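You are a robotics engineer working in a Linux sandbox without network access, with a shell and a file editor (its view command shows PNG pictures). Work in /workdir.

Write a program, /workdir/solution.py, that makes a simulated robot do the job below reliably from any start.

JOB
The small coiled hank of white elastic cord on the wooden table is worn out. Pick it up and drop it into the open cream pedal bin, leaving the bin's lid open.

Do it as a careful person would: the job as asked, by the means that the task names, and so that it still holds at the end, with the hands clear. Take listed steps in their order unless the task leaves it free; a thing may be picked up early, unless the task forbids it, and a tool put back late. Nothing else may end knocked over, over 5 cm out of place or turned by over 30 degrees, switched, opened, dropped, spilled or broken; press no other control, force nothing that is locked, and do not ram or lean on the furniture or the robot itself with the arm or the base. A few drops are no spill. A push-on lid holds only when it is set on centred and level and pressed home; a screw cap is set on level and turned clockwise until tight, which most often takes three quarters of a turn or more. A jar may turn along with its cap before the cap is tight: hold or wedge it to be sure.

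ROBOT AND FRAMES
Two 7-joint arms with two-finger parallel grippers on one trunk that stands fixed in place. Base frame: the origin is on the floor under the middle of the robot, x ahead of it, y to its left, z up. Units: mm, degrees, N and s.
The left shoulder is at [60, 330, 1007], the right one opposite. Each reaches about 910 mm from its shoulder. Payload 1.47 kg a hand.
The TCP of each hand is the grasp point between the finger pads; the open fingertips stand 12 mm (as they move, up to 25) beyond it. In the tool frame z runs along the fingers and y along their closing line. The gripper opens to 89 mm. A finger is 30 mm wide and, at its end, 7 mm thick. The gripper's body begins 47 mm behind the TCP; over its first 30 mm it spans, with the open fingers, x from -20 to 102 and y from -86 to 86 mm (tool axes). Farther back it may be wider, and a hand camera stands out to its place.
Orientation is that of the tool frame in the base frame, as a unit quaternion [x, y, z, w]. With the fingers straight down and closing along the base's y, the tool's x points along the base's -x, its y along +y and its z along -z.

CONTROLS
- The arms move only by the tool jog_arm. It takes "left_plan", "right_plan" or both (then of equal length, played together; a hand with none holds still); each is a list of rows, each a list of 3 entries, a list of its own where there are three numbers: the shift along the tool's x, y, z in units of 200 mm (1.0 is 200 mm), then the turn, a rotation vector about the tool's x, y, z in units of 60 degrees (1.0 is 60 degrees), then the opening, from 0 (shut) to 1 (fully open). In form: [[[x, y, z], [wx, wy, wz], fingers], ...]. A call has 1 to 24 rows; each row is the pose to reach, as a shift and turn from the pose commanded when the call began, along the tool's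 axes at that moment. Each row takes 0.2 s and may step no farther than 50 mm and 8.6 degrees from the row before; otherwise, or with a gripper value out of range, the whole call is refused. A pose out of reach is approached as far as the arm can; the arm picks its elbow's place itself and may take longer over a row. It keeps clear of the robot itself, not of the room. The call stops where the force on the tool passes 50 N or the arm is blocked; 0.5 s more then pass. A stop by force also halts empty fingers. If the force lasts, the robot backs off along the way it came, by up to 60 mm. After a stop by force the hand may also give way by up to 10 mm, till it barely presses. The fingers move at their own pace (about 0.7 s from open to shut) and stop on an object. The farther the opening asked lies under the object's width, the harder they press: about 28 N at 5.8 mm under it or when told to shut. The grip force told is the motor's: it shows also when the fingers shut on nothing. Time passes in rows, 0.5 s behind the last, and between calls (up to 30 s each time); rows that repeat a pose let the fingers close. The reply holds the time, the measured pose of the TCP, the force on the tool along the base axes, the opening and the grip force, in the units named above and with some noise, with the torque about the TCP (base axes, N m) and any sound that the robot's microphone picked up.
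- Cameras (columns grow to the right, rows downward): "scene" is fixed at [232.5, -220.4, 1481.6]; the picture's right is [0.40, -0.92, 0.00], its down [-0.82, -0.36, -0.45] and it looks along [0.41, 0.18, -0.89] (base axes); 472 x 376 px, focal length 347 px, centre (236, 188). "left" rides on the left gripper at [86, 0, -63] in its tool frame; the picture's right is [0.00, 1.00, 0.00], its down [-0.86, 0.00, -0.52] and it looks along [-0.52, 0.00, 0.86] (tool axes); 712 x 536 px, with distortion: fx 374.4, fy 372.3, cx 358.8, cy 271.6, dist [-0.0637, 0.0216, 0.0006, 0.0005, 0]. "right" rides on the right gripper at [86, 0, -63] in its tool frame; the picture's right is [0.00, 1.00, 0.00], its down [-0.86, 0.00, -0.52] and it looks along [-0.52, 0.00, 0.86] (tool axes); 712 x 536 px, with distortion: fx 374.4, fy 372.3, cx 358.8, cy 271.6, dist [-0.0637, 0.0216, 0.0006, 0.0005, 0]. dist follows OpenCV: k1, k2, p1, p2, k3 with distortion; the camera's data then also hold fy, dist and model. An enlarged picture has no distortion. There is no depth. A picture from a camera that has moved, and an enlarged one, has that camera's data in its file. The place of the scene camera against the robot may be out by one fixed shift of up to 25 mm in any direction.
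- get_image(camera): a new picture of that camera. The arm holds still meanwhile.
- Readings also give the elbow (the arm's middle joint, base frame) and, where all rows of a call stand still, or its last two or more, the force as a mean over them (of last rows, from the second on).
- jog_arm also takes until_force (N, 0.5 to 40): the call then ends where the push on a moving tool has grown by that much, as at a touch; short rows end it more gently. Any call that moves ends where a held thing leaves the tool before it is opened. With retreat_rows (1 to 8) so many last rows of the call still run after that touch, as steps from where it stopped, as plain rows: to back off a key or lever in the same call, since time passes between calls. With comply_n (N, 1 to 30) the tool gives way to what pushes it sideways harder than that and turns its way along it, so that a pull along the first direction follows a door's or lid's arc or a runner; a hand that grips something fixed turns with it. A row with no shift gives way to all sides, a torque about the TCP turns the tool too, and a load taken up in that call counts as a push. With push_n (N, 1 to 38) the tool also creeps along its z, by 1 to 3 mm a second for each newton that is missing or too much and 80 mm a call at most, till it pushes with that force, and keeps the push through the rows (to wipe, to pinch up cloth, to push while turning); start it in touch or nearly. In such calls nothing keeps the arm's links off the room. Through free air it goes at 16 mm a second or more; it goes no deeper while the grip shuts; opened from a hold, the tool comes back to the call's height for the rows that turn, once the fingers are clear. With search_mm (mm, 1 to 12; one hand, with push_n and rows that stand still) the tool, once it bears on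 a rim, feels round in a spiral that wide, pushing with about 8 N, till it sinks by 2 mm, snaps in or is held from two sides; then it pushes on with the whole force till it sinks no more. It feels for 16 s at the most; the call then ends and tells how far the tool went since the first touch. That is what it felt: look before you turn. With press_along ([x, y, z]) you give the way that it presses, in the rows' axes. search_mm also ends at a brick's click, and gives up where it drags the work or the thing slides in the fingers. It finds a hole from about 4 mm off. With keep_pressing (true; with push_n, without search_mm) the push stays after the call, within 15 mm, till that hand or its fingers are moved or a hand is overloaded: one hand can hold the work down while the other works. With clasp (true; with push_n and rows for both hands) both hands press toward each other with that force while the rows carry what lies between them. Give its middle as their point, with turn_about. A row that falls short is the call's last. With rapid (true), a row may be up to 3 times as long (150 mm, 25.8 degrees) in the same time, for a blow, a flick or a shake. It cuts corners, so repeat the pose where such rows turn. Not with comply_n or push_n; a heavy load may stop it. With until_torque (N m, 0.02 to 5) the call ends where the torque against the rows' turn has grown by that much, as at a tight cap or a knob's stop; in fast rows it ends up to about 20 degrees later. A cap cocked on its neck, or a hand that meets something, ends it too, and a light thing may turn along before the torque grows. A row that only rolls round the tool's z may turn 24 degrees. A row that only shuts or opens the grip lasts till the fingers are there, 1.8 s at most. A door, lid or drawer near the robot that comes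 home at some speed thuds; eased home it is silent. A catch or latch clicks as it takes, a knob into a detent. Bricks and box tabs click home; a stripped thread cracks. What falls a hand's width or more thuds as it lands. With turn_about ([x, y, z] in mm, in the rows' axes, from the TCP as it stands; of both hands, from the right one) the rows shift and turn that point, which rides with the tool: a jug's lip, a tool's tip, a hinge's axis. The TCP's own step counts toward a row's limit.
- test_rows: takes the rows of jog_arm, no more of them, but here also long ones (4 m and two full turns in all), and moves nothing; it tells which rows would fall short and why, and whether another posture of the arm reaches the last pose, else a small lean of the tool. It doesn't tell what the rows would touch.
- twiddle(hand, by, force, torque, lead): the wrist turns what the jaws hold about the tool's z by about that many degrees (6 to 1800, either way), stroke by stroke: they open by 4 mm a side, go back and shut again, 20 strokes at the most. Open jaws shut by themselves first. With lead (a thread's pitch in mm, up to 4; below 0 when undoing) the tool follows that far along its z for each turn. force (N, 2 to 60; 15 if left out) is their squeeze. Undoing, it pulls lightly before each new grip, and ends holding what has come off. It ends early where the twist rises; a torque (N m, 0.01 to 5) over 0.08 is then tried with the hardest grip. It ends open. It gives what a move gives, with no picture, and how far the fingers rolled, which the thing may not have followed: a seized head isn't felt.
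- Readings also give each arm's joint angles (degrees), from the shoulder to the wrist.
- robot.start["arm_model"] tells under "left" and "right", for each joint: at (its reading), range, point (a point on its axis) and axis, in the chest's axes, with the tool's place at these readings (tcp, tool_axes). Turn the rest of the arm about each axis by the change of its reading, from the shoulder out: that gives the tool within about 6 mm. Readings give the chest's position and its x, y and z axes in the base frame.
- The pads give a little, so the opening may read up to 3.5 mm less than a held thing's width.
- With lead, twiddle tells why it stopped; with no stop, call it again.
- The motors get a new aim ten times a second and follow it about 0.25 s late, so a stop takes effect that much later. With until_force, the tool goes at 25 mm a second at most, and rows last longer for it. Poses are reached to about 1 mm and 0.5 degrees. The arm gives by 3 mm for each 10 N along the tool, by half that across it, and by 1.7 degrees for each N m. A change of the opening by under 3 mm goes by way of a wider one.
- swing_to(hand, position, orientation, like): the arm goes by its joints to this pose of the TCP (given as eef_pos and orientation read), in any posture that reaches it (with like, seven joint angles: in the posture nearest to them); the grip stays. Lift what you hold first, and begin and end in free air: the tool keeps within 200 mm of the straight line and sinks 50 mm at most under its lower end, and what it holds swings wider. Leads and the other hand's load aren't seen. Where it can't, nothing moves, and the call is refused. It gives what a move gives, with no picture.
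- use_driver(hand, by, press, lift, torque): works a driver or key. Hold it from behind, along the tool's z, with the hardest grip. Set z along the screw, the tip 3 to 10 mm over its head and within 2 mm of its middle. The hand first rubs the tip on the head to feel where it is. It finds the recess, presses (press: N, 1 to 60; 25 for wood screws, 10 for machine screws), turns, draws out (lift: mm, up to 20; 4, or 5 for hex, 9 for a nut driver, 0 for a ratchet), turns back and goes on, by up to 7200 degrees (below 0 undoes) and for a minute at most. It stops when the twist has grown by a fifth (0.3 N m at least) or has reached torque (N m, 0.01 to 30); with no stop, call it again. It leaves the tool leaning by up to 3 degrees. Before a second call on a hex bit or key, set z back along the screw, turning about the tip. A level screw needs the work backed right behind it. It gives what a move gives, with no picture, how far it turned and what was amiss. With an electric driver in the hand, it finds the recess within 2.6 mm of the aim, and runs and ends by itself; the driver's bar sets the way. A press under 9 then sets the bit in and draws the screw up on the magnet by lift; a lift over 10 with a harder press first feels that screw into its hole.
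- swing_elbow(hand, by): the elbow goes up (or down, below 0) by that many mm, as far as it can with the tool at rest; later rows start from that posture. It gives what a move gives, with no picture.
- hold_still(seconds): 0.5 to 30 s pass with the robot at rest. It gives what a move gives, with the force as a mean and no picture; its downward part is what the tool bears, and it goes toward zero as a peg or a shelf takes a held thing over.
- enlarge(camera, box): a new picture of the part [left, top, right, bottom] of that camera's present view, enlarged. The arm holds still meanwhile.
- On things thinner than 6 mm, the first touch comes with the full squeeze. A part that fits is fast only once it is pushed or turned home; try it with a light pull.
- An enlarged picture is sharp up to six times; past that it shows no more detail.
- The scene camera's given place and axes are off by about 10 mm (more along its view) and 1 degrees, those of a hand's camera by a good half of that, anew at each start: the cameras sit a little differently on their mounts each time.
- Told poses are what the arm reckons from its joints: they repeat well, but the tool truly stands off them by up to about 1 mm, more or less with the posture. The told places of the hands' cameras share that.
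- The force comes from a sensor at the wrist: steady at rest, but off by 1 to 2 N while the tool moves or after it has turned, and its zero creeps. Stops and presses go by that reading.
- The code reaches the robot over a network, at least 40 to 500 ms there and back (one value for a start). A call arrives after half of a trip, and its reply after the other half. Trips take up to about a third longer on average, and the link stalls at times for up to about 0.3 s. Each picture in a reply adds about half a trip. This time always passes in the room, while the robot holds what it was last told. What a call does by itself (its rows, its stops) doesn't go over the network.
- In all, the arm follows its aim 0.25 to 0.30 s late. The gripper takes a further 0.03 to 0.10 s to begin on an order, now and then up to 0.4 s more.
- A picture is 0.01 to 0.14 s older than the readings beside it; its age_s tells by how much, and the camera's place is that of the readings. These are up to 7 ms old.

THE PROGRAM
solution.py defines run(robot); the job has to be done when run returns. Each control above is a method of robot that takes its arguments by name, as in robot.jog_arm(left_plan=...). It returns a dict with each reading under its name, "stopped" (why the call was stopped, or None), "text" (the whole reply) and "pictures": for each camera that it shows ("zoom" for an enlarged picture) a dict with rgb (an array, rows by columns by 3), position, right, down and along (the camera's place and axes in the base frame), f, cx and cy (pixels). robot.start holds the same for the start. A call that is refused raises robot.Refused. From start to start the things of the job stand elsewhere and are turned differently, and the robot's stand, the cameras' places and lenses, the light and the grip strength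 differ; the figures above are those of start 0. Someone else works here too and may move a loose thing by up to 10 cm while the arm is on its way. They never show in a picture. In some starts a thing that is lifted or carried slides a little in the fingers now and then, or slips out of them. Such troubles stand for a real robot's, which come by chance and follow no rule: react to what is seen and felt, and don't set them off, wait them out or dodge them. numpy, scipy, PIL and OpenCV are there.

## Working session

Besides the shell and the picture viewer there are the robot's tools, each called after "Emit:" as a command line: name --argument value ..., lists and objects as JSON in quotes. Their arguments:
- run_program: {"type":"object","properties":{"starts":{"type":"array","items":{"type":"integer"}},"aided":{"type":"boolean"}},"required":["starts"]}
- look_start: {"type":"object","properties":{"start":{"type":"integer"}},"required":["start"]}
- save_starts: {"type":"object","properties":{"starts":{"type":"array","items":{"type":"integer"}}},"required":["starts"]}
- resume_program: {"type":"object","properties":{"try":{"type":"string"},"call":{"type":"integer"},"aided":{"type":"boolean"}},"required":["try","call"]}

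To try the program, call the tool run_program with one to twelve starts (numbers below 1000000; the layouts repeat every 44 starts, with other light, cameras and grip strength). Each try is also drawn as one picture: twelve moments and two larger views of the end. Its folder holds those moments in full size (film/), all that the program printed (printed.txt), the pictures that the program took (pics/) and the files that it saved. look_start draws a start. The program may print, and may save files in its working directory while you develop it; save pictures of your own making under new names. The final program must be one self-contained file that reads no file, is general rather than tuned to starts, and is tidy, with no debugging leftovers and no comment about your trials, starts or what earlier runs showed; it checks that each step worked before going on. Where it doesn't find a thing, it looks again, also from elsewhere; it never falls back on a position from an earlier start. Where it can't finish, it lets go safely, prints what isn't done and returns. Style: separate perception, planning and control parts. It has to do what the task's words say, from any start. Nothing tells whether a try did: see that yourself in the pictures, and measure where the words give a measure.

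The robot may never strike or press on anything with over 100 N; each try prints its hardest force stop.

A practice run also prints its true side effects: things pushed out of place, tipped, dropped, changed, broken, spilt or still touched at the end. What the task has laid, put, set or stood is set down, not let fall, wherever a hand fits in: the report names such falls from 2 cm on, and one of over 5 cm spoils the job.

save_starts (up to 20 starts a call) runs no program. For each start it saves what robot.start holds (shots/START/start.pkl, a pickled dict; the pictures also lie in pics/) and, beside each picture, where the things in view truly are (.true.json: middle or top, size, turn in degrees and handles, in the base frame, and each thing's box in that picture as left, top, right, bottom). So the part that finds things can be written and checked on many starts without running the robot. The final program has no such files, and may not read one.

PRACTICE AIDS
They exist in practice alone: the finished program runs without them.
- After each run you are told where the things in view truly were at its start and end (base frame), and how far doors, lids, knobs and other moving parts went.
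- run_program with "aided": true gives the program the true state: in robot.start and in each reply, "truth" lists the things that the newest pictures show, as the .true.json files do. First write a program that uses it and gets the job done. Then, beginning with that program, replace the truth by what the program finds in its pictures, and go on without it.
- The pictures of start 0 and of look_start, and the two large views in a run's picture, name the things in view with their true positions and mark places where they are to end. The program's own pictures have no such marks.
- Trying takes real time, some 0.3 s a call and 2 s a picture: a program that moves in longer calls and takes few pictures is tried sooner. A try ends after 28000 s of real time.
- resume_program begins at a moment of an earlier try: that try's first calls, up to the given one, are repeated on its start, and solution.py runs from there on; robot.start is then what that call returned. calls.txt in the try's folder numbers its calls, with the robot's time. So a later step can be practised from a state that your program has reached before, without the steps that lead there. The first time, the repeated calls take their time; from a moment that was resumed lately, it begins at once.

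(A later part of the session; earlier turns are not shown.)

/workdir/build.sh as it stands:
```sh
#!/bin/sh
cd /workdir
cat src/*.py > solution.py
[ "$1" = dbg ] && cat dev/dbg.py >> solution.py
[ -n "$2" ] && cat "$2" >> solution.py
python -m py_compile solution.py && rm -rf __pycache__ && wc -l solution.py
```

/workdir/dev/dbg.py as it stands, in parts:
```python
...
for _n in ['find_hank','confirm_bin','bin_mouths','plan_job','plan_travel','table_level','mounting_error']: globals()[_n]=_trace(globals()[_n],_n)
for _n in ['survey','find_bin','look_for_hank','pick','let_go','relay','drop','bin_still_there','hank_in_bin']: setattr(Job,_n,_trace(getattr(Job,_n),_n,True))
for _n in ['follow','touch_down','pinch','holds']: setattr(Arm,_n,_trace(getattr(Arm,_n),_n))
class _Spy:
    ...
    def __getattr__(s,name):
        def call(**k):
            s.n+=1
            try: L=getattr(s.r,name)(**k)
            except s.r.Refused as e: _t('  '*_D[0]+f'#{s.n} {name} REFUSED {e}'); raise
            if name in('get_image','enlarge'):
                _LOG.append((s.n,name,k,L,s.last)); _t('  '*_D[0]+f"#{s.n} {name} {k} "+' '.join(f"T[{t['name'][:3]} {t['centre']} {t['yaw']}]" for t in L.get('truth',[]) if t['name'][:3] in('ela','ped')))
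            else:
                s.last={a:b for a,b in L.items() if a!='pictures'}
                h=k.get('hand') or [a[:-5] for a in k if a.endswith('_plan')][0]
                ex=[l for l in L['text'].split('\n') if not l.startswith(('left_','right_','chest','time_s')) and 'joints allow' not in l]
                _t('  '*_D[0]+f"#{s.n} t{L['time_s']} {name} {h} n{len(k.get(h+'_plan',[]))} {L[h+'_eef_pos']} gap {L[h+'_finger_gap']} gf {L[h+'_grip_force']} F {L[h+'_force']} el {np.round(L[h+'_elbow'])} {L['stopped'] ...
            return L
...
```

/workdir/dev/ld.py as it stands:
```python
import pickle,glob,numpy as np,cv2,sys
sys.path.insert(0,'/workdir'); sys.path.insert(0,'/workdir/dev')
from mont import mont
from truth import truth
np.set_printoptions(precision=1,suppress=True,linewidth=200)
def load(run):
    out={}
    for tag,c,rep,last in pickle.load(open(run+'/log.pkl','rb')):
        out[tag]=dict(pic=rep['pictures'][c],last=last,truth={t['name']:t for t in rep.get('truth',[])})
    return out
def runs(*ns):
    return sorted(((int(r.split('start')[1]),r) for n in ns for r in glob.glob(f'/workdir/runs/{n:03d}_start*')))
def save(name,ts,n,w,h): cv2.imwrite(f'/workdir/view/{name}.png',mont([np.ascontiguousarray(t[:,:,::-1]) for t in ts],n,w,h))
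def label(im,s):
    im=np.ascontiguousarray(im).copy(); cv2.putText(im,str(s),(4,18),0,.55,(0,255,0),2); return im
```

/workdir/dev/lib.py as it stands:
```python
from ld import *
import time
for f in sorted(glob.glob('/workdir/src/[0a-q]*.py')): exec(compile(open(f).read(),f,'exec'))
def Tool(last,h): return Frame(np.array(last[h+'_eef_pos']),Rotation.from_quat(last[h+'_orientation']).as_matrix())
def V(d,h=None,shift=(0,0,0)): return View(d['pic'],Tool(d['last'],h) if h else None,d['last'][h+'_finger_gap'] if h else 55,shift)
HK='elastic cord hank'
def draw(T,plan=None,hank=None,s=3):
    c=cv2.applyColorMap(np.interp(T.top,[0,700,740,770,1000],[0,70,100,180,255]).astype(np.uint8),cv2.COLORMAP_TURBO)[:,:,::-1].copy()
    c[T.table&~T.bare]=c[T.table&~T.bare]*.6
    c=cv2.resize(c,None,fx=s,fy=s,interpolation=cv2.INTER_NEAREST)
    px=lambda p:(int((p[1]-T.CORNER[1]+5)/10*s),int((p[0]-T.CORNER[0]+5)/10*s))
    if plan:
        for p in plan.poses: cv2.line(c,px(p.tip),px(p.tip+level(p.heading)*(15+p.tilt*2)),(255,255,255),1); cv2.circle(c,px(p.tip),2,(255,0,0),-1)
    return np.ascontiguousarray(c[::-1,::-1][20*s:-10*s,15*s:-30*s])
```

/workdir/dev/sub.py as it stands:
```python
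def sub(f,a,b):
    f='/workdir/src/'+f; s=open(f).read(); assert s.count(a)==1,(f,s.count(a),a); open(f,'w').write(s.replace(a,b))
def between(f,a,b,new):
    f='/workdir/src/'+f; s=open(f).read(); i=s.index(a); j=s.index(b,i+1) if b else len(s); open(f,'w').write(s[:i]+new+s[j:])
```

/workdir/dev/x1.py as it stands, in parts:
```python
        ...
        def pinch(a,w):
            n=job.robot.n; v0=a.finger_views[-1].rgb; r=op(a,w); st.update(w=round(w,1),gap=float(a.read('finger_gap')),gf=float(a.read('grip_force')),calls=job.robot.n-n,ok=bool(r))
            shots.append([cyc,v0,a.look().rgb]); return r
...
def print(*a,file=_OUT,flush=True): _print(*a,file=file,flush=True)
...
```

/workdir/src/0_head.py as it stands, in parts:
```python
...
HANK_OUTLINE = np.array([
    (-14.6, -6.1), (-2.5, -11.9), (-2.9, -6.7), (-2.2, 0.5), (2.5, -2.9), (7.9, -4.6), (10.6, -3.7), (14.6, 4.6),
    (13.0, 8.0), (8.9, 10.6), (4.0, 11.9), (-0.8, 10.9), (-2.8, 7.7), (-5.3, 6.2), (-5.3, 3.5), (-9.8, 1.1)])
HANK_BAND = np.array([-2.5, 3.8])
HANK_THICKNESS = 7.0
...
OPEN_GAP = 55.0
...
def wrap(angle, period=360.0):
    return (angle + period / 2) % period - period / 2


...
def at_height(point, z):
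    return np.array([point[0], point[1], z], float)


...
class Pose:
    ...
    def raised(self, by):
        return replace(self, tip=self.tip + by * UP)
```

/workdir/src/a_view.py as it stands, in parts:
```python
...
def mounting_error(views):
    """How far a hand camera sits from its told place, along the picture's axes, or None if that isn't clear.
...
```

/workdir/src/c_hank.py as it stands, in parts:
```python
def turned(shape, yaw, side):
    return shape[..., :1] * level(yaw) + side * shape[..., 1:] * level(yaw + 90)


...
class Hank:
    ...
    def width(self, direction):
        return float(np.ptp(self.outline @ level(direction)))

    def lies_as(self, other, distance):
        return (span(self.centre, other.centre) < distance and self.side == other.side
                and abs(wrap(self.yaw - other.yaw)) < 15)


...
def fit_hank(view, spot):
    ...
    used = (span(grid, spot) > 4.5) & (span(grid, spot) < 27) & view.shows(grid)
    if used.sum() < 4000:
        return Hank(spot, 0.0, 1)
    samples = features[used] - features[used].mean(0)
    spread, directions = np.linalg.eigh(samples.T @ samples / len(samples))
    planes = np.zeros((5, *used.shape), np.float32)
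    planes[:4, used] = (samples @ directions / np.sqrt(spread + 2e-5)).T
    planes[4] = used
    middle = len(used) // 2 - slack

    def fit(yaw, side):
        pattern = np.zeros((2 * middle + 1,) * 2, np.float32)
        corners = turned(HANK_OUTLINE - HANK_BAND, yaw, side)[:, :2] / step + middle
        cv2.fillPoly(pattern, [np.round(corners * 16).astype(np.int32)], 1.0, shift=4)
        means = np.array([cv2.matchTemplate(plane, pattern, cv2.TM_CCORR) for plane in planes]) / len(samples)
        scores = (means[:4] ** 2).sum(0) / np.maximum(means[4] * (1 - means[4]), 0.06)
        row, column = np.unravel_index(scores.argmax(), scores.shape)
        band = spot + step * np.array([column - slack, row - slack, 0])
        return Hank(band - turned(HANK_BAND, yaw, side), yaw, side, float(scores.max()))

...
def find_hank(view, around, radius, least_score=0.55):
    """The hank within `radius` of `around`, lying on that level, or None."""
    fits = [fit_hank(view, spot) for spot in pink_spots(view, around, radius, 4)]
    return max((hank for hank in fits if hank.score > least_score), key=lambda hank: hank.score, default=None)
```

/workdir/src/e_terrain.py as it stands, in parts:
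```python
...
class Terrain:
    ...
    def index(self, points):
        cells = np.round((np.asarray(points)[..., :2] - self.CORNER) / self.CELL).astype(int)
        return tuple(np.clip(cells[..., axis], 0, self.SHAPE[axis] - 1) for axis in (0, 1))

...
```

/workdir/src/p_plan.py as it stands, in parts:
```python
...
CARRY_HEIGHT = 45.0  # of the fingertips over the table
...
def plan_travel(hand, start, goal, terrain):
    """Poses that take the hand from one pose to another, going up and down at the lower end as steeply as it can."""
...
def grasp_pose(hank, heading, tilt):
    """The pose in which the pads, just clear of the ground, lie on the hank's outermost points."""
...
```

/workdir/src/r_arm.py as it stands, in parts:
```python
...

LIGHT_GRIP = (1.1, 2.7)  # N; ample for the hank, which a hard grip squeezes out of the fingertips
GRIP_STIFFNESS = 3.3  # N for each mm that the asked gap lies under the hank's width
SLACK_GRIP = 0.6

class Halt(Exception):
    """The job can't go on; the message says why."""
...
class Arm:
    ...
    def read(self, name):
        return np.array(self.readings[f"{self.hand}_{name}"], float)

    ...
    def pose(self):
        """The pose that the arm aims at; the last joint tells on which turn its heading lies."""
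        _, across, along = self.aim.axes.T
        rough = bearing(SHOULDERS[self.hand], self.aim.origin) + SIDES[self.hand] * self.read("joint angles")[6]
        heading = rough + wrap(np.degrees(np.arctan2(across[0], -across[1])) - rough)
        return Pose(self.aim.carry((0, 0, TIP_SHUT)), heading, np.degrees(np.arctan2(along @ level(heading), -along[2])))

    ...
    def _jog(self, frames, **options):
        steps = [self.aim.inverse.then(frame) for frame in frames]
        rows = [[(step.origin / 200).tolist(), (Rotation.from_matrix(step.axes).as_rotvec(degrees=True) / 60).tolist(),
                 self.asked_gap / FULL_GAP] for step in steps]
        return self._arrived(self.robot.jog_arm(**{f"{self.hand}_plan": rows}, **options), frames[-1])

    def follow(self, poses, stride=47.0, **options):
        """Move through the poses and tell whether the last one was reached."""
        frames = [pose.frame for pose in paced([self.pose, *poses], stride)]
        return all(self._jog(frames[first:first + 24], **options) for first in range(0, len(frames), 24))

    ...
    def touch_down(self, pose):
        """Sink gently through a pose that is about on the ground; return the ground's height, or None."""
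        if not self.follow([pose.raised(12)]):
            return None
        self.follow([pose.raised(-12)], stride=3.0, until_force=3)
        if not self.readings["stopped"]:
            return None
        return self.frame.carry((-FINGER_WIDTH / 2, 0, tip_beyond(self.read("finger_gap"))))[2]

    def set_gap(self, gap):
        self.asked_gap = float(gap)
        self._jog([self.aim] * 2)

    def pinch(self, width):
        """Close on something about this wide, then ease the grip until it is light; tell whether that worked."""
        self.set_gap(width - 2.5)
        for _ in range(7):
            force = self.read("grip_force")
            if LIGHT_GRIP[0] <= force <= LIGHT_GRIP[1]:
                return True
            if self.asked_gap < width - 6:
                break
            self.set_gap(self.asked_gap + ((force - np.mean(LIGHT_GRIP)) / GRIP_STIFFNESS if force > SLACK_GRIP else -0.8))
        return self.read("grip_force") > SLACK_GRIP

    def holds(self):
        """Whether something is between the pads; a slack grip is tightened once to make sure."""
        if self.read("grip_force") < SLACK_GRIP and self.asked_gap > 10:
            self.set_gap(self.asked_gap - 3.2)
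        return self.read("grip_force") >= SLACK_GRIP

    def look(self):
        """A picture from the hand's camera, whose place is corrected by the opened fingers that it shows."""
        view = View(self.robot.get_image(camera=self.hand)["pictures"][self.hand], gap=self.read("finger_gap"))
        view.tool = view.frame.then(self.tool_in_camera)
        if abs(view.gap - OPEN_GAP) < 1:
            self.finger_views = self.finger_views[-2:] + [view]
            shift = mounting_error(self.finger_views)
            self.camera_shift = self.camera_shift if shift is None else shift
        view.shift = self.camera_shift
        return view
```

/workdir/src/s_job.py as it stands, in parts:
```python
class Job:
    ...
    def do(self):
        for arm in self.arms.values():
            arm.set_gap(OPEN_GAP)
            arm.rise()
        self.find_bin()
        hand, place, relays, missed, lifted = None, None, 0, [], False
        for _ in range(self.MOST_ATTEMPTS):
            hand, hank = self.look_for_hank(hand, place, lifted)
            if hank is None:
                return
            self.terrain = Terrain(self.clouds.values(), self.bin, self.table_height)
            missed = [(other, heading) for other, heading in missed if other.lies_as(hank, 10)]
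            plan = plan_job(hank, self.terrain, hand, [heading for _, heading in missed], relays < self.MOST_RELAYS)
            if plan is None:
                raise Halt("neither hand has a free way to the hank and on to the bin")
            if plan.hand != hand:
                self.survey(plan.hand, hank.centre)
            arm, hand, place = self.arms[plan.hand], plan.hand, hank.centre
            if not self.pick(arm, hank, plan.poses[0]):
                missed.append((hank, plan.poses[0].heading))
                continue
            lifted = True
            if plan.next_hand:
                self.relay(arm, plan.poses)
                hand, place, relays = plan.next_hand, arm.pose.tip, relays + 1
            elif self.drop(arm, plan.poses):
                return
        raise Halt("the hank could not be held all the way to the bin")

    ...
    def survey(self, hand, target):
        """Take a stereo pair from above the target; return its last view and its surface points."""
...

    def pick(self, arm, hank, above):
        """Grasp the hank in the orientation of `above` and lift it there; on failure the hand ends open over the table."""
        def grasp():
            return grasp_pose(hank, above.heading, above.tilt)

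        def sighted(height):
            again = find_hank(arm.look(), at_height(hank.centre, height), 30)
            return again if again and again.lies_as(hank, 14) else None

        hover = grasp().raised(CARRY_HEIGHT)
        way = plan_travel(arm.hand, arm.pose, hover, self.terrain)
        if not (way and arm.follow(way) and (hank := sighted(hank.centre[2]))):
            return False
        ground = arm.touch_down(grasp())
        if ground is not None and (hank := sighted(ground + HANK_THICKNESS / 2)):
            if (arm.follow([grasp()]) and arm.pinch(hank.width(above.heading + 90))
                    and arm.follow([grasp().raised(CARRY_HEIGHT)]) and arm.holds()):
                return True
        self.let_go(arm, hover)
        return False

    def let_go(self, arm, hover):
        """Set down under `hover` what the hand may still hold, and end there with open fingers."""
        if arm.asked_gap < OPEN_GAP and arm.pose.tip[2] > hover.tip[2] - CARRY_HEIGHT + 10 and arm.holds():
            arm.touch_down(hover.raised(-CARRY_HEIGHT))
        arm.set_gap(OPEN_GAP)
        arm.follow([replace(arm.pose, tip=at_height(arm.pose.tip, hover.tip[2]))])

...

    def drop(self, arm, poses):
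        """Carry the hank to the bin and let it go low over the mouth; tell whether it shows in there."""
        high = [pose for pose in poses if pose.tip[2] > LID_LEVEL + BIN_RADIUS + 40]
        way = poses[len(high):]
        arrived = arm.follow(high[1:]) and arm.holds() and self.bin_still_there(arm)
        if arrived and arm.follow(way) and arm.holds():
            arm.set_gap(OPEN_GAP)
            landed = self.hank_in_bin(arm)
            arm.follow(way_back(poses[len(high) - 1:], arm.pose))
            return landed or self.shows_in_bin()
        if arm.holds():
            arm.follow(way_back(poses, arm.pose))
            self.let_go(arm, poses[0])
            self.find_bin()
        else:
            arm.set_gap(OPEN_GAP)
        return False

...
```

```bash
cd /workdir && awk '/^pick\(/{n++} n>=5 && n<=6 || n==8 || n==12' runs/029_start21/trace.txt | grep -E "^pick|jog_arm|touch_down|pinch" | sed 's/el \[[^]]*\]//; s/stopped in row.*the force.*/TOUCH/' | cut -c1-130 | awk '/^pick\(/{k=0} k++<16'
```

```text
pick(left, Hank([639.6 480.9 748. ] yaw -140 side 1 sc 0.83), Pose([639.6 480.9 789.5] 12 0)) ...
    #123 t214.7 jog_arm left n8 [640.6, 480.5, 814.7] gap 55.1 gf 0.0 F [0.1, 0.3, -0.2]   
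      #125 t216.2 jog_arm left n1 [636.8, 478.6, 781.8] gap 55.1 gf 0.2 F [0.2, 0.0, 0.1]   
      #126 t218.0 jog_arm left n9 [637.2, 478.6, 771.3] gap 55.1 gf 0.0 F [0.1, 0.1, 0.3]  TOUCH
  touch_down(left, Pose([636.5 478.8 744.8] 12 0)) -> 749.0
    #128 t219.4 jog_arm left n1 [640.2, 480.1, 774.2] gap 55.1 gf 0.1 F [0.0, 0.1, 0.0]   
    #129 t220.7 jog_arm left n2 [640.2, 480.2, 774.2] gap 25.1 gf 6.7 F [-0.2, 0.2, 0.0]   
    #130 t222.3 jog_arm left n2 [640.2, 480.1, 774.2] gap 25.1 gf 4.5 F [-0.1, 0.1, -0.2]   
    #131 t223.9 jog_arm left n2 [640.2, 480.1, 774.2] gap 25.1 gf 0.7 F [-0.2, 0.1, 0.0]   
    #132 t225.0 jog_arm left n2 [640.2, 480.1, 774.2] gap 25.1 gf 0.4 F [-0.2, 0.1, 0.0]   
    #133 t226.8 jog_arm left n2 [640.2, 480.1, 774.2] gap 25.1 gf 5.6 F [0.1, 0.0, 0.0]   
    #134 t228.4 jog_arm left n2 [640.2, 480.1, 774.2] gap 25.1 gf 2.5 F [-0.2, 0.1, 0.1]   
  pinch(left, 25.0) -> True
    #136 t229.5 jog_arm left n1 [638.5, 480.2, 818.1] gap 25.1 gf 2.1 F [-0.2, 0.0, -0.3]   
pick -> True
  #137 t230.3 jog_arm left n1 [640.3, 480.6, 814.6] gap 25.1 gf 2.0 F [0.1, -0.1, 0.0]   
pick(left, Hank([638.8 481.9 749.3] yaw -140 side 1 sc 0.83), Pose([638.8 481.9 790.8] 12 0)) ...
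    #155 t270.8 jog_arm left n8 [640.7, 481.8, 816.4] gap 55.1 gf 0.0 F [-0.2, -0.2, 0.1]   
      #157 t272.3 jog_arm left n1 [636.7, 480.5, 783.1] gap 55.1 gf 0.1 F [0.0, 0.1, -0.4]   
      #158 t274.2 jog_arm left n9 [636.9, 480.6, 771.1] gap 55.1 gf 0.2 F [-0.1, 0.2, 0.4]  TOUCH
  touch_down(left, Pose([636.4 480.4 746.1] 12 0)) -> 748.8
    #160 t275.6 jog_arm left n1 [638.8, 481.6, 774.4] gap 55.1 gf 0.1 F [0.0, -0.2, 0.0]   
    #161 t276.9 jog_arm left n2 [638.8, 481.6, 774.5] gap 24.3 gf 5.1 F [0.2, -0.2, 0.0]   
  pinch(left, 25.0) -> True
    #163 t278.3 jog_arm left n1 [638.9, 481.4, 820.3] gap 22.0 gf 0.1 F [-0.1, -0.5, -0.1]  stopped in row 1 (left hand): the held
      #164 t279.9 jog_arm left n2 [638.9, 481.2, 820.1] gap 19.4 gf 0.1 F [-0.1, -0.2, -0.1]   
    #165 t281.4 jog_arm left n2 [638.9, 481.2, 820.1] gap 55.1 gf 0.0 F [-0.2, -0.2, -0.1]   
      #166 t282.3 jog_arm left n1 [639.1, 481.2, 815.5] gap 55.1 gf 0.0 F [-0.2, -0.1, 0.1]   
pick -> False
      #167 t284.5 jog_arm left n8 [577.3, 465.8, 1095.0] gap 55.1 gf 0.1 F [0.1, 0.4, -0.3]   
      #170 t287.8 jog_arm left n2 [585.8, 438.2, 1096.5] gap 55.1 gf 0.1 F [0.0, 0.3, 0.1]   
pick(left, Hank([638.7 479.8 748.7] yaw 44 side 1 sc 0.83), Pose([638.7 479.8 790.2] 12 0)) ...
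    #204 t352.4 jog_arm left n8 [636.8, 479.5, 814.6] gap 55.1 gf 0.0 F [-0.6, 0.3, -0.3]   
      #206 t353.8 jog_arm left n1 [637.6, 479.9, 784.4] gap 55.1 gf 0.0 F [-0.1, -0.2, 0.2]   
      #207 t355.7 jog_arm left n9 [636.6, 479.4, 771.3] gap 55.1 gf 0.1 F [-0.1, 0.1, 0.5]  TOUCH
  touch_down(left, Pose([636.4 479.4 745.5] 12 0)) -> 749.0
    #209 t357.1 jog_arm left n1 [639.3, 480.0, 774.5] gap 55.1 gf 0.0 F [0.0, 0.3, -0.2]   
    #210 t358.6 jog_arm left n2 [639.2, 480.1, 774.3] gap 27.0 gf 4.9 F [0.3, 0.3, 0.0]   
    #211 t359.6 jog_arm left n2 [639.2, 480.1, 774.3] gap 27.0 gf 5.3 F [0.1, 0.3, 0.1]   
    #212 t361.3 jog_arm left n2 [639.2, 480.0, 774.3] gap 26.2 gf 0.7 F [0.1, 0.1, 0.0]   
    #213 t362.3 jog_arm left n2 [639.2, 480.0, 774.3] gap 26.2 gf 0.2 F [0.1, 0.1, 0.0]   
    #214 t363.6 jog_arm left n2 [639.2, 480.0, 774.3] gap 26.2 gf 5.0 F [0.1, -0.1, -0.1]   
    #215 t365.2 jog_arm left n2 [639.2, 480.0, 774.4] gap 25.8 gf 0.6 F [-0.1, 0.1, 0.3]   
    #216 t366.5 jog_arm left n2 [639.2, 480.0, 774.4] gap 25.8 gf 2.2 F [0.0, 0.2, -0.2]   
  pinch(left, 26.6) -> True
    #218 t368.3 jog_arm left n1 [639.1, 479.5, 818.2] gap 25.8 gf 2.2 F [-0.2, 0.1, 0.2]   
pick -> True
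pick(left, Hank([635.6 478.1 749.2] yaw 168 side -1 sc 0.82), Pose([635.6 478.1 790.7] 18 0)) ...
    #308 t525.9 jog_arm left n8 [637.7, 478.5, 817.3] gap 55.1 gf 0.0 F [0.1, 0.3, 0.0]   
      #310 t527.5 jog_arm left n1 [636.7, 478.4, 784.0] gap 55.1 gf 0.1 F [0.4, -0.2, -0.3]   
      #311 t529.6 jog_arm left n9 [636.5, 478.1, 771.3] gap 55.1 gf 0.2 F [-0.2, 0.0, 0.6]  TOUCH
  touch_down(left, Pose([636.3 478.6 746. ] 18 0)) -> 749.0
    #313 t531.9 jog_arm left n1 [638.9, 480.3, 773.1] gap 55.1 gf 0.0 F [-0.1, 0.1, 0.3]   
    #314 t533.3 jog_arm left n2 [639.2, 480.7, 774.4] gap 23.9 gf 0.0 F [-0.5, 0.9, 3.1]   
    #315 t535.1 jog_arm left n2 [639.5, 479.4, 774.6] gap 24.7 gf 5.0 F [0.9, -0.6, 3.0]   
  pinch(left, 26.2) -> True
    #317 t536.3 jog_arm left n1 [638.3, 480.2, 818.6] gap 24.7 gf 4.6 F [-0.2, -0.1, 0.6]   
pick -> True
  #318 t537.2 jog_arm left n1 [640.0, 479.7, 814.3] gap 24.7 gf 3.9 F [-0.4, 0.2, 0.2]   
  #319 t540.2 jog_arm left n12 [639.5, 479.7, 813.8] gap 24.7 gf 4.0 F [0.0, -0.2, 0.3]   
  #320 t543.3 jog_arm left n12 [639.2, 453.7, 818.7] gap 22.8 gf 0.1 F [-0.5, 1.4, -0.4]  stopped in row 12 (left hand): the held 
    #321 t544.4 jog_arm left n2 [639.6, 451.3, 819.3] gap 19.8 gf 0.0 F [-0.1, 0.0, -0.1]   
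  #322 t545.8 jog_arm left n2 [639.6, 451.2, 819.3] gap 54.7 gf 0.1 F [-0.1, -0.1, 0.0]   
```

```bash
cd /workdir/dev && python - <<'E'
from sub import *
sub('r_arm.py','LIGHT_GRIP = (1.1, 2.7)','LIGHT_GRIP = (1.1, 2.8)')
sub('r_arm.py','SLACK_GRIP = 0.6','SLACK_GRIP = 0.45')
sub('r_arm.py','self.set_gap(width - 2.5)','self.set_gap(width - 1.5)')
sub('r_arm.py','range(7)','range(9)')
sub('r_arm.py','else -0.8))','else -0.6))')
between('r_arm.py','    def holds(','    def look(','''    def holds(self):
        """Whether something is between the pads; a slack grip is read a second time."""
        if self.read("grip_force") < SLACK_GRIP:
            self._jog([self.aim] * 2)
        return self.read("grip_force") >= SLACK_GRIP

''')
sub('r_arm.py','pose.raised(12)','pose.raised(18)')
sub('r_arm.py','pose.raised(-12)','pose.raised(-18)')
sub('c_hank.py','''        corners = turned(HANK_OUTLINE - HANK_BAND, yaw, side)[:, :2] / step + middle
        cv2.fillPoly(pattern, [np.round(corners * 16).astype(np.int32)], 1.0, shift=4)
''','''        for height in np.linspace(-RELIEF, RELIEF, 3):
            corners = (turned(HANK_OUTLINE - HANK_BAND, yaw, side) + height * slant)[:, :2] / step + middle
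            cv2.fillPoly(pattern, [np.round(corners * 16).astype(np.int32)], 1.0, shift=4)
''')
sub('c_hank.py','''    middle = len(used) // 2 - slack
''','''    middle = len(used) // 2 - slack
    slant = (view.origin - spot) / (view.origin - spot)[2]  # seen at a slant, its thickness widens the outline
''')
sub('c_hank.py','def turned(','RELIEF = 2.0\n\n\ndef turned(')
E
cat > t8.py <<'E'
from lib import *
import lib
data=[]
for i,r in runs(25):
    D=load(r); sh=mounting_error([V(D[k],'left') for k in ('pre','touch') if k in D])
    for k in ('szoom','hankB','pre','touch'):
        if k in D and HK in D[k]['truth']: data.append((k,V(D[k],'left' if k in('pre','touch') else None,sh if k!='szoom' else (0,0,0)),D[k]['truth'][HK],Tool(D[k]['last'],'left').axes))
for rel in (0,1,2,3):
    lib.RELIEF=rel; E={}
    for k,v,T,M in data:
        C=np.array(T['centre'])+[0,0,.5]; h=find_hank(v,C,130)
        if h is None: continue
        e=h.centre-C; y=M[:,1]; f=np.cross(y,[0,0,-1.]); E.setdefault(k,[]).append((e@f,e@y,wrap(h.yaw-T['yaw']),h.score*100))
    print(rel,' | '.join(f'{k} {np.mean(e,0)} {np.std(e,0)}' for k,e in E.items()))
E
python t8.py
```

```text
0 szoom [ 2.2 -5.9  1.1 83.4] [13.7 14.   1.8  3. ] | hankB [-1.3 -1.4  0.4 80. ] [2.1 2.4 2.2 2.7] | pre [-1.1 -0.2  1.4 83.5] [0.8 0.5 2.  2.2] | touch [-0.3 -0.2  0.5 80.5] [0.7 0.5 2.3 4.1]
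1 szoom [ 2.2 -5.8  1.2 85.5] [13.8 13.9  1.4  2.4] | hankB [-1.4 -1.4  1.2 80.4] [2.1 2.4 0.9 2.7] | pre [-1.1 -0.3  1.1 84.6] [0.8 0.5 1.1 2.1] | touch [-0.3 -0.2  1.7 83. ] [0.6 0.5 1.7 3.3]
2 szoom [ 2.2 -5.8  1.1 86.1] [13.8 13.9  1.1  3. ] | hankB [-1.4 -1.3  0.6 80.6] [2.1 2.4 1.2 2.8] | pre [-1.  -0.3  0.8 84.1] [0.9 0.5 2.  2.9] | touch [-0.4 -0.3  1.1 80.9] [0.6 0.5 2.  4.4]
3 szoom [ 2.  -5.8  1.6 85.4] [13.8 13.9  1.6  3.6] | hankB [-1.3 -1.3  0.4 80.8] [2.2 2.4 1.4 2.8] | pre [-1.  -0.3  1.2 82.2] [0.8 0.6 2.1 3.9] | touch [-0.5 -0.2  2.1 76.2] [0.7 0.5 2.3 6.6]
```

```bash
cd /workdir/dev && python - <<'E'
from sub import *
sub('c_hank.py','''        for height in np.linspace(-RELIEF, RELIEF, 3):
            corners = (turned(HANK_OUTLINE - HANK_BAND, yaw, side) + height * slant)[:, :2] / step + middle
            cv2.fillPoly(pattern, [np.round(corners * 16).astype(np.int32)], 1.0, shift=4)
''','''        corners = turned(HANK_OUTLINE - HANK_BAND, yaw, side)[:, :2] / step + middle
        cv2.fillPoly(pattern, [np.round(corners * 16).astype(np.int32)], 1.0, shift=4)
''')
sub('c_hank.py','''    slant = (view.origin - spot) / (view.origin - spot)[2]  # seen at a slant, its thickness widens the outline
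''','')
sub('c_hank.py','RELIEF = 2.0\n\n\n','')
between('s_job.py','            if not self.pick(','        raise Halt("the hank could not','''            if not self.grasp(arm, hank, plan.poses[0]):
                missed.append((hank, plan.poses[0].heading))
                continue
            lifted = True
            if not self.lift(arm):
                continue
            if plan.next_hand:
                self.relay(arm, plan.poses)
                hand, place, relays = plan.next_hand, arm.pose.tip, relays + 1
            elif self.drop(arm, plan.poses):
                return
''')
between('s_job.py','    def pick(','    def drop(','''    def grasp(self, arm, hank, above):
        """Close on the hank in the orientation of `above`; on failure the hand ends open, over the table."""
        def goal():
            return grasp_pose(hank, above.heading, above.tilt)

        def sighted(height, tolerance):
            again = find_hank(arm.look(), at_height(hank.centre, height), 40)
            return again if again and again.lies_as(hank, tolerance) else None

        way = plan_travel(arm.hand, arm.pose, goal().raised(CARRY_HEIGHT), self.terrain)
        if not (way and arm.follow(way) and (hank := sighted(hank.centre[2], 25))):
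            return False
        ground = arm.touch_down(goal())
        if ground is not None and (hank := sighted(ground + HANK_THICKNESS / 2, 14)):
            if arm.follow([goal()]) and arm.pinch(hank.width(above.heading + 90)):
                return True
        arm.set_gap(OPEN_GAP)
        arm.follow([arm.pose.raised(CARRY_HEIGHT)])
        return False

    def lift(self, arm):
        arm.follow([arm.pose.raised(CARRY_HEIGHT)])
        if arm.holds():
            return True
        arm.set_gap(OPEN_GAP)
        return False

    def set_down(self, arm):
        """Lay what the hand still holds on the table below it and come up again with open fingers."""
        above = arm.pose
        if arm.holds():
            arm.touch_down(above.raised(-CARRY_HEIGHT))
        arm.set_gap(OPEN_GAP)
        arm.follow([above])

    def relay(self, arm, poses):
        arm.follow(poses[1:])
        self.set_down(arm)

''')
sub('s_job.py','self.let_go(arm, poses[0])','self.set_down(arm)')
E
sed -i "s/'pick','let_go'/'grasp','lift','set_down'/" dbg.py
python - <<'E'
s=open('/workdir/dev/dbg.py').read()
s=s.replace("gap {L[h+'_finger_gap']}","ask {k[h+'_plan'][-1][2]*88.9 if h+'_plan' in k else 0:.1f} gap {L[h+'_finger_gap']}").replace("{L['stopped'] or ''} {ex or ''}","{(L['stopped'] or '')[:70]} {[e for e in ex if not e.startswith('stopped')] or ''}")
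open('/workdir/dev/dbg.py','w').write(s)
E
cat > summ.py <<'E'
import re,sys,glob
for n in sys.argv[1:]:
  for r in sorted(glob.glob(f'/workdir/runs/{int(n):03d}_start*'),key=lambda r:int(r.split('start')[1])):
    L=open(r+'/trace.txt').read().split('\n'); o=[]; last=''
    for l in L:
        s=l.strip()
        if 'jog_arm' in s: last=re.search(r'gap (\S+) gf (\S+)',s).expand(r'\1/\2')
        if s.startswith('plan_job'):
            m=re.search(r'Plan\((\w)\w*>(\w)\w* cost (\S+) n \d+ Pose\(\[[^]]*\] (\S+) (\S+)\)\.\.Pose\(\[.*?([\d.]+) *\] (\S+) (\S+)\)',s)
            o.append(f'\n     {m[1]}{"" if m[2]=="N" else ">"+m[2]} c{m[3]} h{m[4]} t{m[5]} z{float(m[6]):.0f} t{m[8]}' if m else 'NOPLAN')
        for k,v in (('grasp -> False','GRASPFAIL'),('lift -> False','LIFTLOSS'),('drop -> False','DROPFAIL'),('drop -> True','ok'),('bin_still_there -> False','BINMOVED'),('hank_in_bin -> False','notseen'),('hank_in_bin -> True','seen')):
            if s.startswith(k): o.append(v)
        if s.startswith('pinch('): o.append(f'pinch {last}')
        if s.startswith('touch_down') and s.endswith('None'): o.append('NOTOUCH')
        if s.startswith('plan_travel') and s.endswith('None'): o.append('NOTRAVEL')
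        if 'REFUSED' in s: o.append('REFUSED')
        if 'held thing left' in s: o.append('LEFT@'+re.search(r'\[[^]]*\]',s)[0])
        elif 'stopped' in s and 'force on the tool changed' not in s: o.append('STOP:'+s[s.index('stopped'):][:70])
        if s.startswith('follow') and s.endswith('False') and 'stopped' not in prev: o.append('SHORT')
        if re.match(r'find_hank.* 28\.5\]',s): o.append('('+s[-8:].strip(')')+')')
        prev=s
    print(r.split('/')[-1],f"surveys {sum('survey(' in l for l in L)}",' '.join(o))
E
cd .. && ./build.sh dbg
```

```text
1094 solution.py
```

Emit:
run_program --starts '[1,3,4,5,6,7,9,10,11,12,13,14]'

```text
start 1: the program ran to its end; ended at 76 s after 54 calls; force stops 0; side effects: none; picture: runs/030_start1/film.png
truly, at the start (base frame, mm): elastic cord hank middle [675.0, 309.0, 753.0], turned -128.0 degrees; pedal bin middle [340.0, -431.0, 172.0], turned 28.0 degrees; cotton square middle [775.0, 34.0, 763.0], its own corners [[671.0, 135.0, 764.0], [669.0, -58.0, 763.0], [866.0, -61.0, 763.0], [868.0, 132.0, 763.0]], 100% lying open; wool pressing mat middle [780.0, 38.0, 756.0], turned -90.0 degrees; stiff felt square middle [815.0, 225.0, 751.0], turned -96.0 degrees; die press lever middle [856.0, 330.0, 881.0], turned to -0.0 degrees (shut 0.0, open 36.0); stiff felt square middle [883.0, 225.0, 751.0], turned -87.0 degrees; stiff felt square middle [951.0, 225.0, 751.0], turned -78.0 degrees; tailor's chalk middle [711.0, 532.0, 753.0], turned -70.0 degrees
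truly, at the end (base frame, mm): elastic cord hank middle [303.0, -460.0, 27.0], turned -97.0 degrees; pedal bin middle [340.0, -431.0, 172.0], turned 28.0 degrees
truly, parts that move: die press lever turns from 0 (shut) to 36 (open) degrees: -0 at the start, -0 to -0 on the way, -0 at the end; pedal bin lid turns from 0 (shut) to 94 (open) degrees: 94 at the start, 94 to 94 on the way, 94 at the end; pedal turns from 0 (shut) to 6 (open) degrees: -0 at the start, -0 to -0 on the way, -0 at the end
Done: the hank lies in the bin.

start 3: the program ran to its end; ended at 164 s after 103 calls; force stops 0; side effects: none; picture: runs/030_start3/film.png
truly, at the start (base frame, mm): elastic cord hank middle [464.0, 632.0, 753.0], turned -26.0 degrees; pedal bin middle [581.0, -58.0, 172.0], turned 77.0 degrees; die press lever middle [584.0, 768.0, 881.0], turned to -0.0 degrees (shut 0.0, open 36.0)
truly, at the end (base frame, mm): elastic cord hank middle [519.0, -79.0, 26.0], turned -63.0 degrees; pedal bin middle [578.0, -56.0, 172.0], turned 78.0 degrees; die press lever middle [584.0, 768.0, 881.0], turned to -0.0 degrees (shut 0.0, open 36.0)
truly, parts that move: die press lever turns from 0 (shut) to 36 (open) degrees: -0 at the start, -0 to -0 on the way, -0 at the end; pedal bin lid turns from 0 (shut) to 94 (open) degrees: 94 at the start, 93.8 to 94 on the way, 94 at the end; pedal turns from 0 (shut) to 6 (open) degrees: -0 at the start, -0 to -0 on the way, -0 at the end
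Done: the hank lies in the bin.

start 4: the program ran to its end; ended at 102 s after 66 calls; force stops 0; side effects: none; picture: runs/030_start4/film.png
truly, at the start (base frame, mm): elastic cord hank middle [760.0, 83.0, 753.0], turned -160.0 degrees; pedal bin middle [508.0, -185.0, 172.0], turned -131.0 degrees; sponge middle [911.0, -515.0, 816.0]
truly, at the end (base frame, mm): elastic cord hank middle [501.0, -172.0, 27.0], turned 166.0 degrees; pedal bin middle [508.0, -185.0, 172.0], turned -131.0 degrees
truly, parts that move: pedal bin lid turns from 0 (shut) to 94 (open) degrees: 94 at the start, 94 to 94 on the way, 94 at the end; left craft cupboard door turns from 0 (shut) to 108 (open) degrees: 0 at the start, 0 to 0 on the way, 0 at the end; pedal turns from 0 (shut) to 6 (open) degrees: -0 at the start, -0 to -0 on the way, -0 at the end
Done: the hank lies in the bin.

start 5: the program ran to its end; ended at 64 s after 39 calls; force stops 0; side effects: none; picture: runs/030_start5/film.png
truly, at the start (base frame, mm): elastic cord hank middle [825.0, 250.0, 753.0], turned 1.0 degrees; pedal bin middle [373.0, -226.0, 172.0], turned -91.0 degrees
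truly, at the end (base frame, mm): elastic cord hank middle [346.0, -220.0, 27.0], turned -51.0 degrees; pedal bin middle [373.0, -226.0, 172.0], turned -91.0 degrees
truly, parts that move: pedal bin lid turns from 0 (shut) to 94 (open) degrees: 94 at the start, 94 to 94 on the way, 94 at the end; left craft cupboard door turns from 0 (shut) to 108 (open) degrees: 0 at the start, 0 to 0 on the way, 0 at the end; pedal turns from 0 (shut) to 6 (open) degrees: -0 at the start, -0 to -0 on the way, -0 at the end
Done: the hank lies in the bin.

start 6: the program ran to its end; ended at 154 s after 92 calls; force stops 0; side effects: none; picture: runs/030_start6/film.png
truly, at the start (base frame, mm): elastic cord hank middle [718.0, 149.0, 753.0], turned -60.0 degrees; pedal bin middle [619.0, -290.0, 172.0], turned -144.0 degrees; sponge middle [840.0, -515.0, 816.0]; cotton square middle [926.0, -100.0, 763.0], its own corners [[924.0, 46.0, 764.0], [786.0, -90.0, 763.0], [923.0, -231.0, 763.0], [1061.0, -96.0, 763.0]], 100% lying open; wool pressing mat middle [932.0, -100.0, 756.0], turned -135.0 degrees
truly, at the end (base frame, mm): elastic cord hank middle [593.0, -261.0, 27.0], turned -62.0 degrees; pedal bin middle [619.0, -290.0, 172.0], turned -144.0 degrees
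truly, parts that move: pedal bin lid turns from 0 (shut) to 94 (open) degrees: 94 at the start, 94 to 94 on the way, 94 at the end; left craft cupboard door turns from 0 (shut) to 108 (open) degrees: 0 at the start, 0 to 0 on the way, 0 at the end
Not done: the hank is not in the bin, because the hank was not found on the table or in the bin after it left the fingers.

start 7: the program ran to its end; ended at 66 s after 41 calls; force stops 0; side effects: none; picture: runs/030_start7/film.png
truly, at the start (base frame, mm): elastic cord hank middle [790.0, 117.0, 753.0], turned 177.0 degrees; pedal bin middle [438.0, -137.0, 172.0], turned -73.0 degrees
truly, at the end (base frame, mm): elastic cord hank middle [427.0, -132.0, 27.0], turned -166.0 degrees; pedal bin middle [438.0, -137.0, 172.0], turned -73.0 degrees
truly, parts that move: pedal bin lid turns from 0 (shut) to 94 (open) degrees: 94 at the start, 94 to 94 on the way, 94 at the end; pedal turns from 0 (shut) to 6 (open) degrees: -0 at the start, -0 to -0 on the way, -0 at the end
Done: the hank lies in the bin.

start 9: the program ran to its end; ended at 112 s after 68 calls; force stops 0; side effects: none; picture: runs/030_start9/film.png
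truly, at the start (base frame, mm): elastic cord hank middle [748.0, 154.0, 753.0], turned 166.0 degrees; pedal bin middle [569.0, -218.0, 172.0], turned 22.0 degrees; sponge middle [875.0, -479.0, 816.0]
truly, at the end (base frame, mm): elastic cord hank middle [570.0, -178.0, 26.0], turned -89.0 degrees; pedal bin middle [569.0, -218.0, 172.0], turned 22.0 degrees
truly, parts that move: pedal bin lid turns from 0 (shut) to 94 (open) degrees: 94 at the start, 94 to 94 on the way, 94 at the end; left craft cupboard door turns from 0 (shut) to 108 (open) degrees: 0 at the start, 0 to 0 on the way, 0 at the end
Done: the hank lies in the bin.

start 10: the program ran to its end; ended at 62 s after 40 calls; force stops 0; side effects: none; picture: runs/030_start10/film.png
truly, at the start (base frame, mm): elastic cord hank middle [745.0, 79.0, 753.0], turned 104.0 degrees; pedal bin middle [423.0, -79.0, 172.0], turned 70.0 degrees
truly, at the end (base frame, mm): elastic cord hank middle [453.0, -45.0, 26.0], turned 115.0 degrees; pedal bin middle [423.0, -79.0, 172.0], turned 70.0 degrees
truly, parts that move: pedal bin lid turns from 0 (shut) to 94 (open) degrees: 94 at the start, 94 to 94 on the way, 94 at the end; pedal turns from 0 (shut) to 6 (open) degrees: -0 at the start, -0 to -0 on the way, -0 at the end
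Done: the hank lies in the bin.

start 11: the program ran to its end; ended at 107 s after 70 calls; force stops 0; side effects: none; picture: runs/030_start11/film.png
truly, at the start (base frame, mm): elastic cord hank middle [600.0, 325.0, 753.0], turned 13.0 degrees; pedal bin middle [514.0, -362.0, 172.0], turned 134.0 degrees
truly, at the end (base frame, mm): elastic cord hank middle [475.0, -331.0, 27.0], turned 40.0 degrees; pedal bin middle [514.0, -362.0, 172.0], turned 134.0 degrees
truly, parts that move: pedal bin lid turns from 0 (shut) to 94 (open) degrees: 94 at the start, 94 to 94 on the way, 94 at the end; pedal turns from 0 (shut) to 6 (open) degrees: -0 at the start, -0 to -0 on the way, -0 at the end
Done: the hank lies in the bin.

start 12: the program ran to its end; ended at 75 s after 53 calls; force stops 0; side effects: none; picture: runs/030_start12/film.png
truly, at the start (base frame, mm): elastic cord hank middle [821.0, 285.0, 753.0], turned -13.0 degrees; pedal bin middle [416.0, -187.0, 172.0], turned -79.0 degrees
truly, at the end (base frame, mm): elastic cord hank middle [362.0, -156.0, 26.0], turned -134.0 degrees; pedal bin middle [416.0, -187.0, 172.0], turned -79.0 degrees
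truly, parts that move: die press lever turns from 0 (shut) to 36 (open) degrees: -0 at the start, -0 to -0 on the way, -0 at the end; pedal bin lid turns from 0 (shut) to 94 (open) degrees: 94 at the start, 94 to 94 on the way, 94 at the end; pedal turns from 0 (shut) to 6 (open) degrees: -0 at the start, -0 to -0 on the way, -0 at the end; left craft cupboard door turns from 0 (shut) to 108 (open) degrees: 0 at the start, 0 to 0 on the way, 0 at the end
Done: the hank lies in the bin.

start 13: the program ran to its end; ended at 76 s after 53 calls; force stops 0; side effects: none; picture: runs/030_start13/film.png
truly, at the start (base frame, mm): elastic cord hank middle [759.0, 61.0, 753.0], turned 98.0 degrees; pedal bin middle [729.0, -303.0, 172.0], turned 151.0 degrees
truly, at the end (base frame, mm): elastic cord hank middle [717.0, -295.0, 26.0], turned 80.0 degrees; pedal bin middle [729.0, -303.0, 172.0], turned 151.0 degrees
truly, parts that move: pedal bin lid turns from 0 (shut) to 94 (open) degrees: 93.6 at the start, 93.6 to 93.6 on the way, 93.6 at the end; left craft cupboard door turns from 0 (shut) to 108 (open) degrees: -0 at the start, -0 to -0 on the way, -0 at the end; pedal turns from 0 (shut) to 6 (open) degrees: -0 at the start, -0 to -0 on the way, -0 at the end
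Done: the hank lies in the bin.

start 14: the program ran to its end; ended at 61 s after 39 calls; force stops 0; side effects: none; picture: runs/030_start14/film.png
truly, at the start (base frame, mm): elastic cord hank middle [728.0, 27.0, 753.0], turned 136.0 degrees; pedal bin middle [581.0, -199.0, 172.0], turned -85.0 degrees; sponge middle [875.0, -479.0, 816.0]
truly, at the end (base frame, mm): elastic cord hank middle [649.0, -203.0, 27.0], turned 118.0 degrees; pedal bin middle [581.0, -199.0, 172.0], turned -85.0 degrees
truly, parts that move: pedal bin lid turns from 0 (shut) to 94 (open) degrees: 94 at the start, 94 to 94 on the way, 94 at the end; left craft cupboard door turns from 0 (shut) to 108 (open) degrees: 0 at the start, 0 to 0 on the way, 0 at the end
Done: the hank lies in the bin.
```

```bash
cd /workdir; python dev/summ.py 30; grep -vE "mounting|get_image" runs/030_start3/trace.txt | tail -42 | cut -c1-190; grep -E "confirm_bin" runs/030_start3/trace.txt
```

```text
030_start1 surveys 5 
     l>r c2.09 h24 t35 z793 t35) GRASPFAIL 
     r c1.39 h24 t30 z380 t0) pinch 24.7/1.5 (sc 0.60) seen ok
030_start3 surveys 7 
     l c0.26 h-54 t0 z380 t15) pinch 25.3/2.2 STOP:stopped in row 7 (left hand): the arm was blocked (hand on something o DROPFAIL 
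     l c0.29 h-60 t0 z380 t15) pinch 24.4/2.3 STOP:stopped in row 7 (left hand): the arm was blocked (hand on something o DROPFAIL 
     l c0.31 h-66 t0 z380 t15) pinch 25.3/2.2 (sc 0.77) seen ok
030_start4 surveys 4 
     l c0.41 h-12 t10 z422 t20) pinch 25.2/2.0 DROPFAIL 
     l c0.47 h-36 t15 z421 t20) pinch 25.2/0.8 (sc 0.62) seen ok
030_start5 surveys 3 
     l c0.44 h-24 t20 z380 t15) pinch 24.4/1.2 (sc 0.60) seen ok
030_start6 surveys 12 
     l c2.13 h-84 t5 z547 t40) pinch 24.8/2.5 ( -> None) notseen ( -> None) notseen DROPFAIL ( -> None) notseen
030_start7 surveys 3 
     l c0.43 h-30 t15 z380 t5) pinch 25.2/2.6 (sc 0.60) seen ok
030_start9 surveys 5 
     l c0.84 h-42 t5 z504 t30) pinch 25.2/1.2 LIFTLOSS 
     l c0.86 h-42 t5 z505 t30) GRASPFAIL 
     l c1.31 h-18 t25 z504 t30) pinch 25.2/1.3 (sc 0.80) seen ok
030_start10 surveys 3 
     l c1.04 h-90 t20 z380 t0) pinch 24.4/2.5 (sc 0.79) seen ok
030_start11 surveys 4 
     l>r c5.70 h-18 t0 z790 t30) pinch 26.0/1.4 
     r c0.10 h54 t0 z380 t0) LEFT@[600.9, -8.7, 774.9] pinch 25.2/2.2 (sc 0.57) seen ok
030_start12 surveys 4 
     l c0.45 h-42 t20 z380 t10) GRASPFAIL 
     l c1.07 h-48 t30 z380 t10) pinch 25.2/2.4 (sc 0.71) seen ok
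030_start13 surveys 5 
     r c1.59 h60 t30 z422 t15) GRASPFAIL 
     r c0.38 h12 t5 z421 t20) pinch 24.7/1.2 (sc 0.80) seen ok
030_start14 surveys 3 
     l c1.03 h-72 t15 z504 t30) pinch 25.2/2.4 (sc 0.62) seen ok
  find_hank([459.2 633.2 748.4], 40) -> Hank([459.5 637.5 748.4] yaw -34 side 1 sc 0.78)
      #86 t134.3 jog_arm left n1 [459.0, 639.4, 787.9] ask 55.0 gap 55.2 gf 0.0 F [0.1, 0.0, 0.0] el [ 189.  422. 1259.]  ['hardest press of base, trunk or arm so far: 36 N', 'stops so far: 
    follow(left, [Pose([459.1 639.3 763.2] -66 0)]) -> True
      #87 t136.5 jog_arm left n13 [459.4, 640.0, 772.1] ask 55.0 gap 55.2 gf 0.0 F [0.0, -0.1, 0.7] el [ 197.  427. 1253.] stopped in row 8 (left hand): the force on the tool changed by as m
    follow(left, [Pose([459.1 639.3 727.2] -66 0)]) -> False
  touch_down(left, Pose([459.1 639.3 745.2] -66 0)) -> 749.8
  find_hank([459.5 637.5 753.3], 40) -> Hank([460.3 634.5 753.3] yaw -42 side 1 sc 0.70)
    #89 t138.6 jog_arm left n1 [461.3, 633.2, 775.3] ask 55.0 gap 55.2 gf 0.1 F [-0.1, 0.0, 0.0] el [ 195.  424. 1255.]  ['hardest press of base, trunk or arm so far: 36 N', 'stops so far: 2
  follow(left, [Pose([461.3 634.  750.1] -66 0)]) -> True
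    #90 t140.1 jog_arm left n2 [461.3, 633.3, 776.2] ask 23.7 gap 25.3 gf 4.4 F [0.0, -0.1, -0.2] el [ 195.  423. 1255.]  ['hardest press of base, trunk or arm so far: 36 N', 'stops so far: 
    #91 t141.6 jog_arm left n2 [461.3, 633.3, 776.2] ask 24.4 gap 25.3 gf 0.0 F [0.1, -0.1, -0.1] el [ 195.  423. 1255.]  ['hardest press of base, trunk or arm so far: 36 N', 'stops so far: 
    #92 t142.9 jog_arm left n2 [461.4, 633.3, 776.2] ask 23.8 gap 25.3 gf 4.7 F [0.1, 0.0, -0.1] el [ 195.  423. 1255.]  ['hardest press of base, trunk or arm so far: 36 N', 'stops so far: 2
    #93 t144.5 jog_arm left n2 [461.4, 633.3, 776.2] ask 24.7 gap 25.3 gf 2.2 F [0.1, 0.0, 0.0] el [ 195.  423. 1255.]  ['hardest press of base, trunk or arm so far: 36 N', 'stops so far: 2'
  pinch(left, 25.2) -> True
grasp -> True
lift(left) ...
    #94 t145.3 jog_arm left n1 [460.9, 633.1, 820.1] ask 24.7 gap 25.3 gf 1.3 F [0.1, -0.3, 0.1] el [ 175.  410. 1270.]  ['hardest press of base, trunk or arm so far: 36 N', 'stops so far: 2
  follow(left, [Pose([461.3 634.  795.1] -66 0)]) -> True
  holds(left) -> True
lift -> True
drop(left, [28: ..Pose([570. -52. 380.] -66 15)]) ...
    #95 t150.1 jog_arm left n20 [568.9, -52.3, 691.5] ask 24.7 gap 25.3 gf 1.6 F [-0.1, 0.0, -0.2] el [ 294.  193. 1131.]  ['hardest press of base, trunk or arm so far: 36 N', 'stops so far:
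  follow(left, [20: ..Pose([570.  -52.  666.9] -66 0)]) -> True
  holds(left) -> True
  bin_still_there(left) ...
    bin_mouths([570. -52. 345.], 150, 0.4) -> [[578. -52. 345.]]
  bin_still_there -> True
    #97 t153.1 jog_arm left n7 [567.0, -47.6, 405.4] ask 24.7 gap 25.3 gf 2.1 F [-0.2, 0.0, -0.2] el [301. 200. 891.]  ['hardest press of base, trunk or arm so far: 36 N', 'stops so far: 2']
  follow(left, [7: ..Pose([570. -52. 380.] -66 15)]) -> True
  holds(left) -> True
  #98 t155.4 jog_arm left n2 [565.3, -46.1, 403.5] ask 55.0 gap 54.7 gf 0.0 F [-0.1, 0.1, -0.3] el [301. 200. 891.]  ['heard: thud', 'hardest press of base, trunk or arm so far: 36 N', 'stop
  hank_in_bin(left) ...
    #100 enlarge {'camera': 'left', 'box': [179, 60, 545, 335]} 
    find_hank([570.  -52.   28.5], 125.0) -> Hank([520.7 -76.1  28.5] yaw -64 side -1 sc 0.77)
  hank_in_bin -> True
    #101 t158.4 jog_arm left n8 [569.3, -52.9, 691.9] ask 55.0 gap 54.7 gf 0.1 F [0.2, -0.1, 0.2] el [ 293.  193. 1131.]  ['hardest press of base, trunk or arm so far: 36 N', 'stops so far: 
  follow(left, [8: ..Pose([570.  -52.  666.9] -66 0)]) -> True
drop -> True
plan_travel(left, Pose([570.  -52.  666.9] -66 0), Pose([ 530.  -22. 1075.] -37 30)) -> [11: ..Pose([ 530.  -22. 1075.] -37 30)]
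  #102 t162.1 jog_arm left n11 [520.2, -15.7, 1096.1] ask 55.0 gap 54.7 gf 0.0 F [-0.1, -0.1, -0.3] el [  87.  305. 1302.]  ['hardest press of base, trunk or arm so far: 36 N', 'stops so far
follow(left, [11: ..Pose([ 530.  -22. 1075.] -37 30)]) -> True
#103 t164.3 swing_to left n0 [330.0, 600.1, 1100.2] ask 0.0 gap 54.7 gf 0.1 F [0.1, -0.1, -0.1] el [  28.  302. 1302.]  ['hardest press of base, trunk or arm so far: 36 N', 'stops so far: 2'
  confirm_bin([574. -56. 345.], arr(255095, 3)) -> Bin([574. -56. 345.] 162.0)
    confirm_bin([574. -52. 345.], arr(258906, 3)) -> Bin([574. -52. 345.] 165.0)
    confirm_bin([570. -52. 345.], arr(258437, 3)) -> Bin([570. -52. 345.] 168.0)
```

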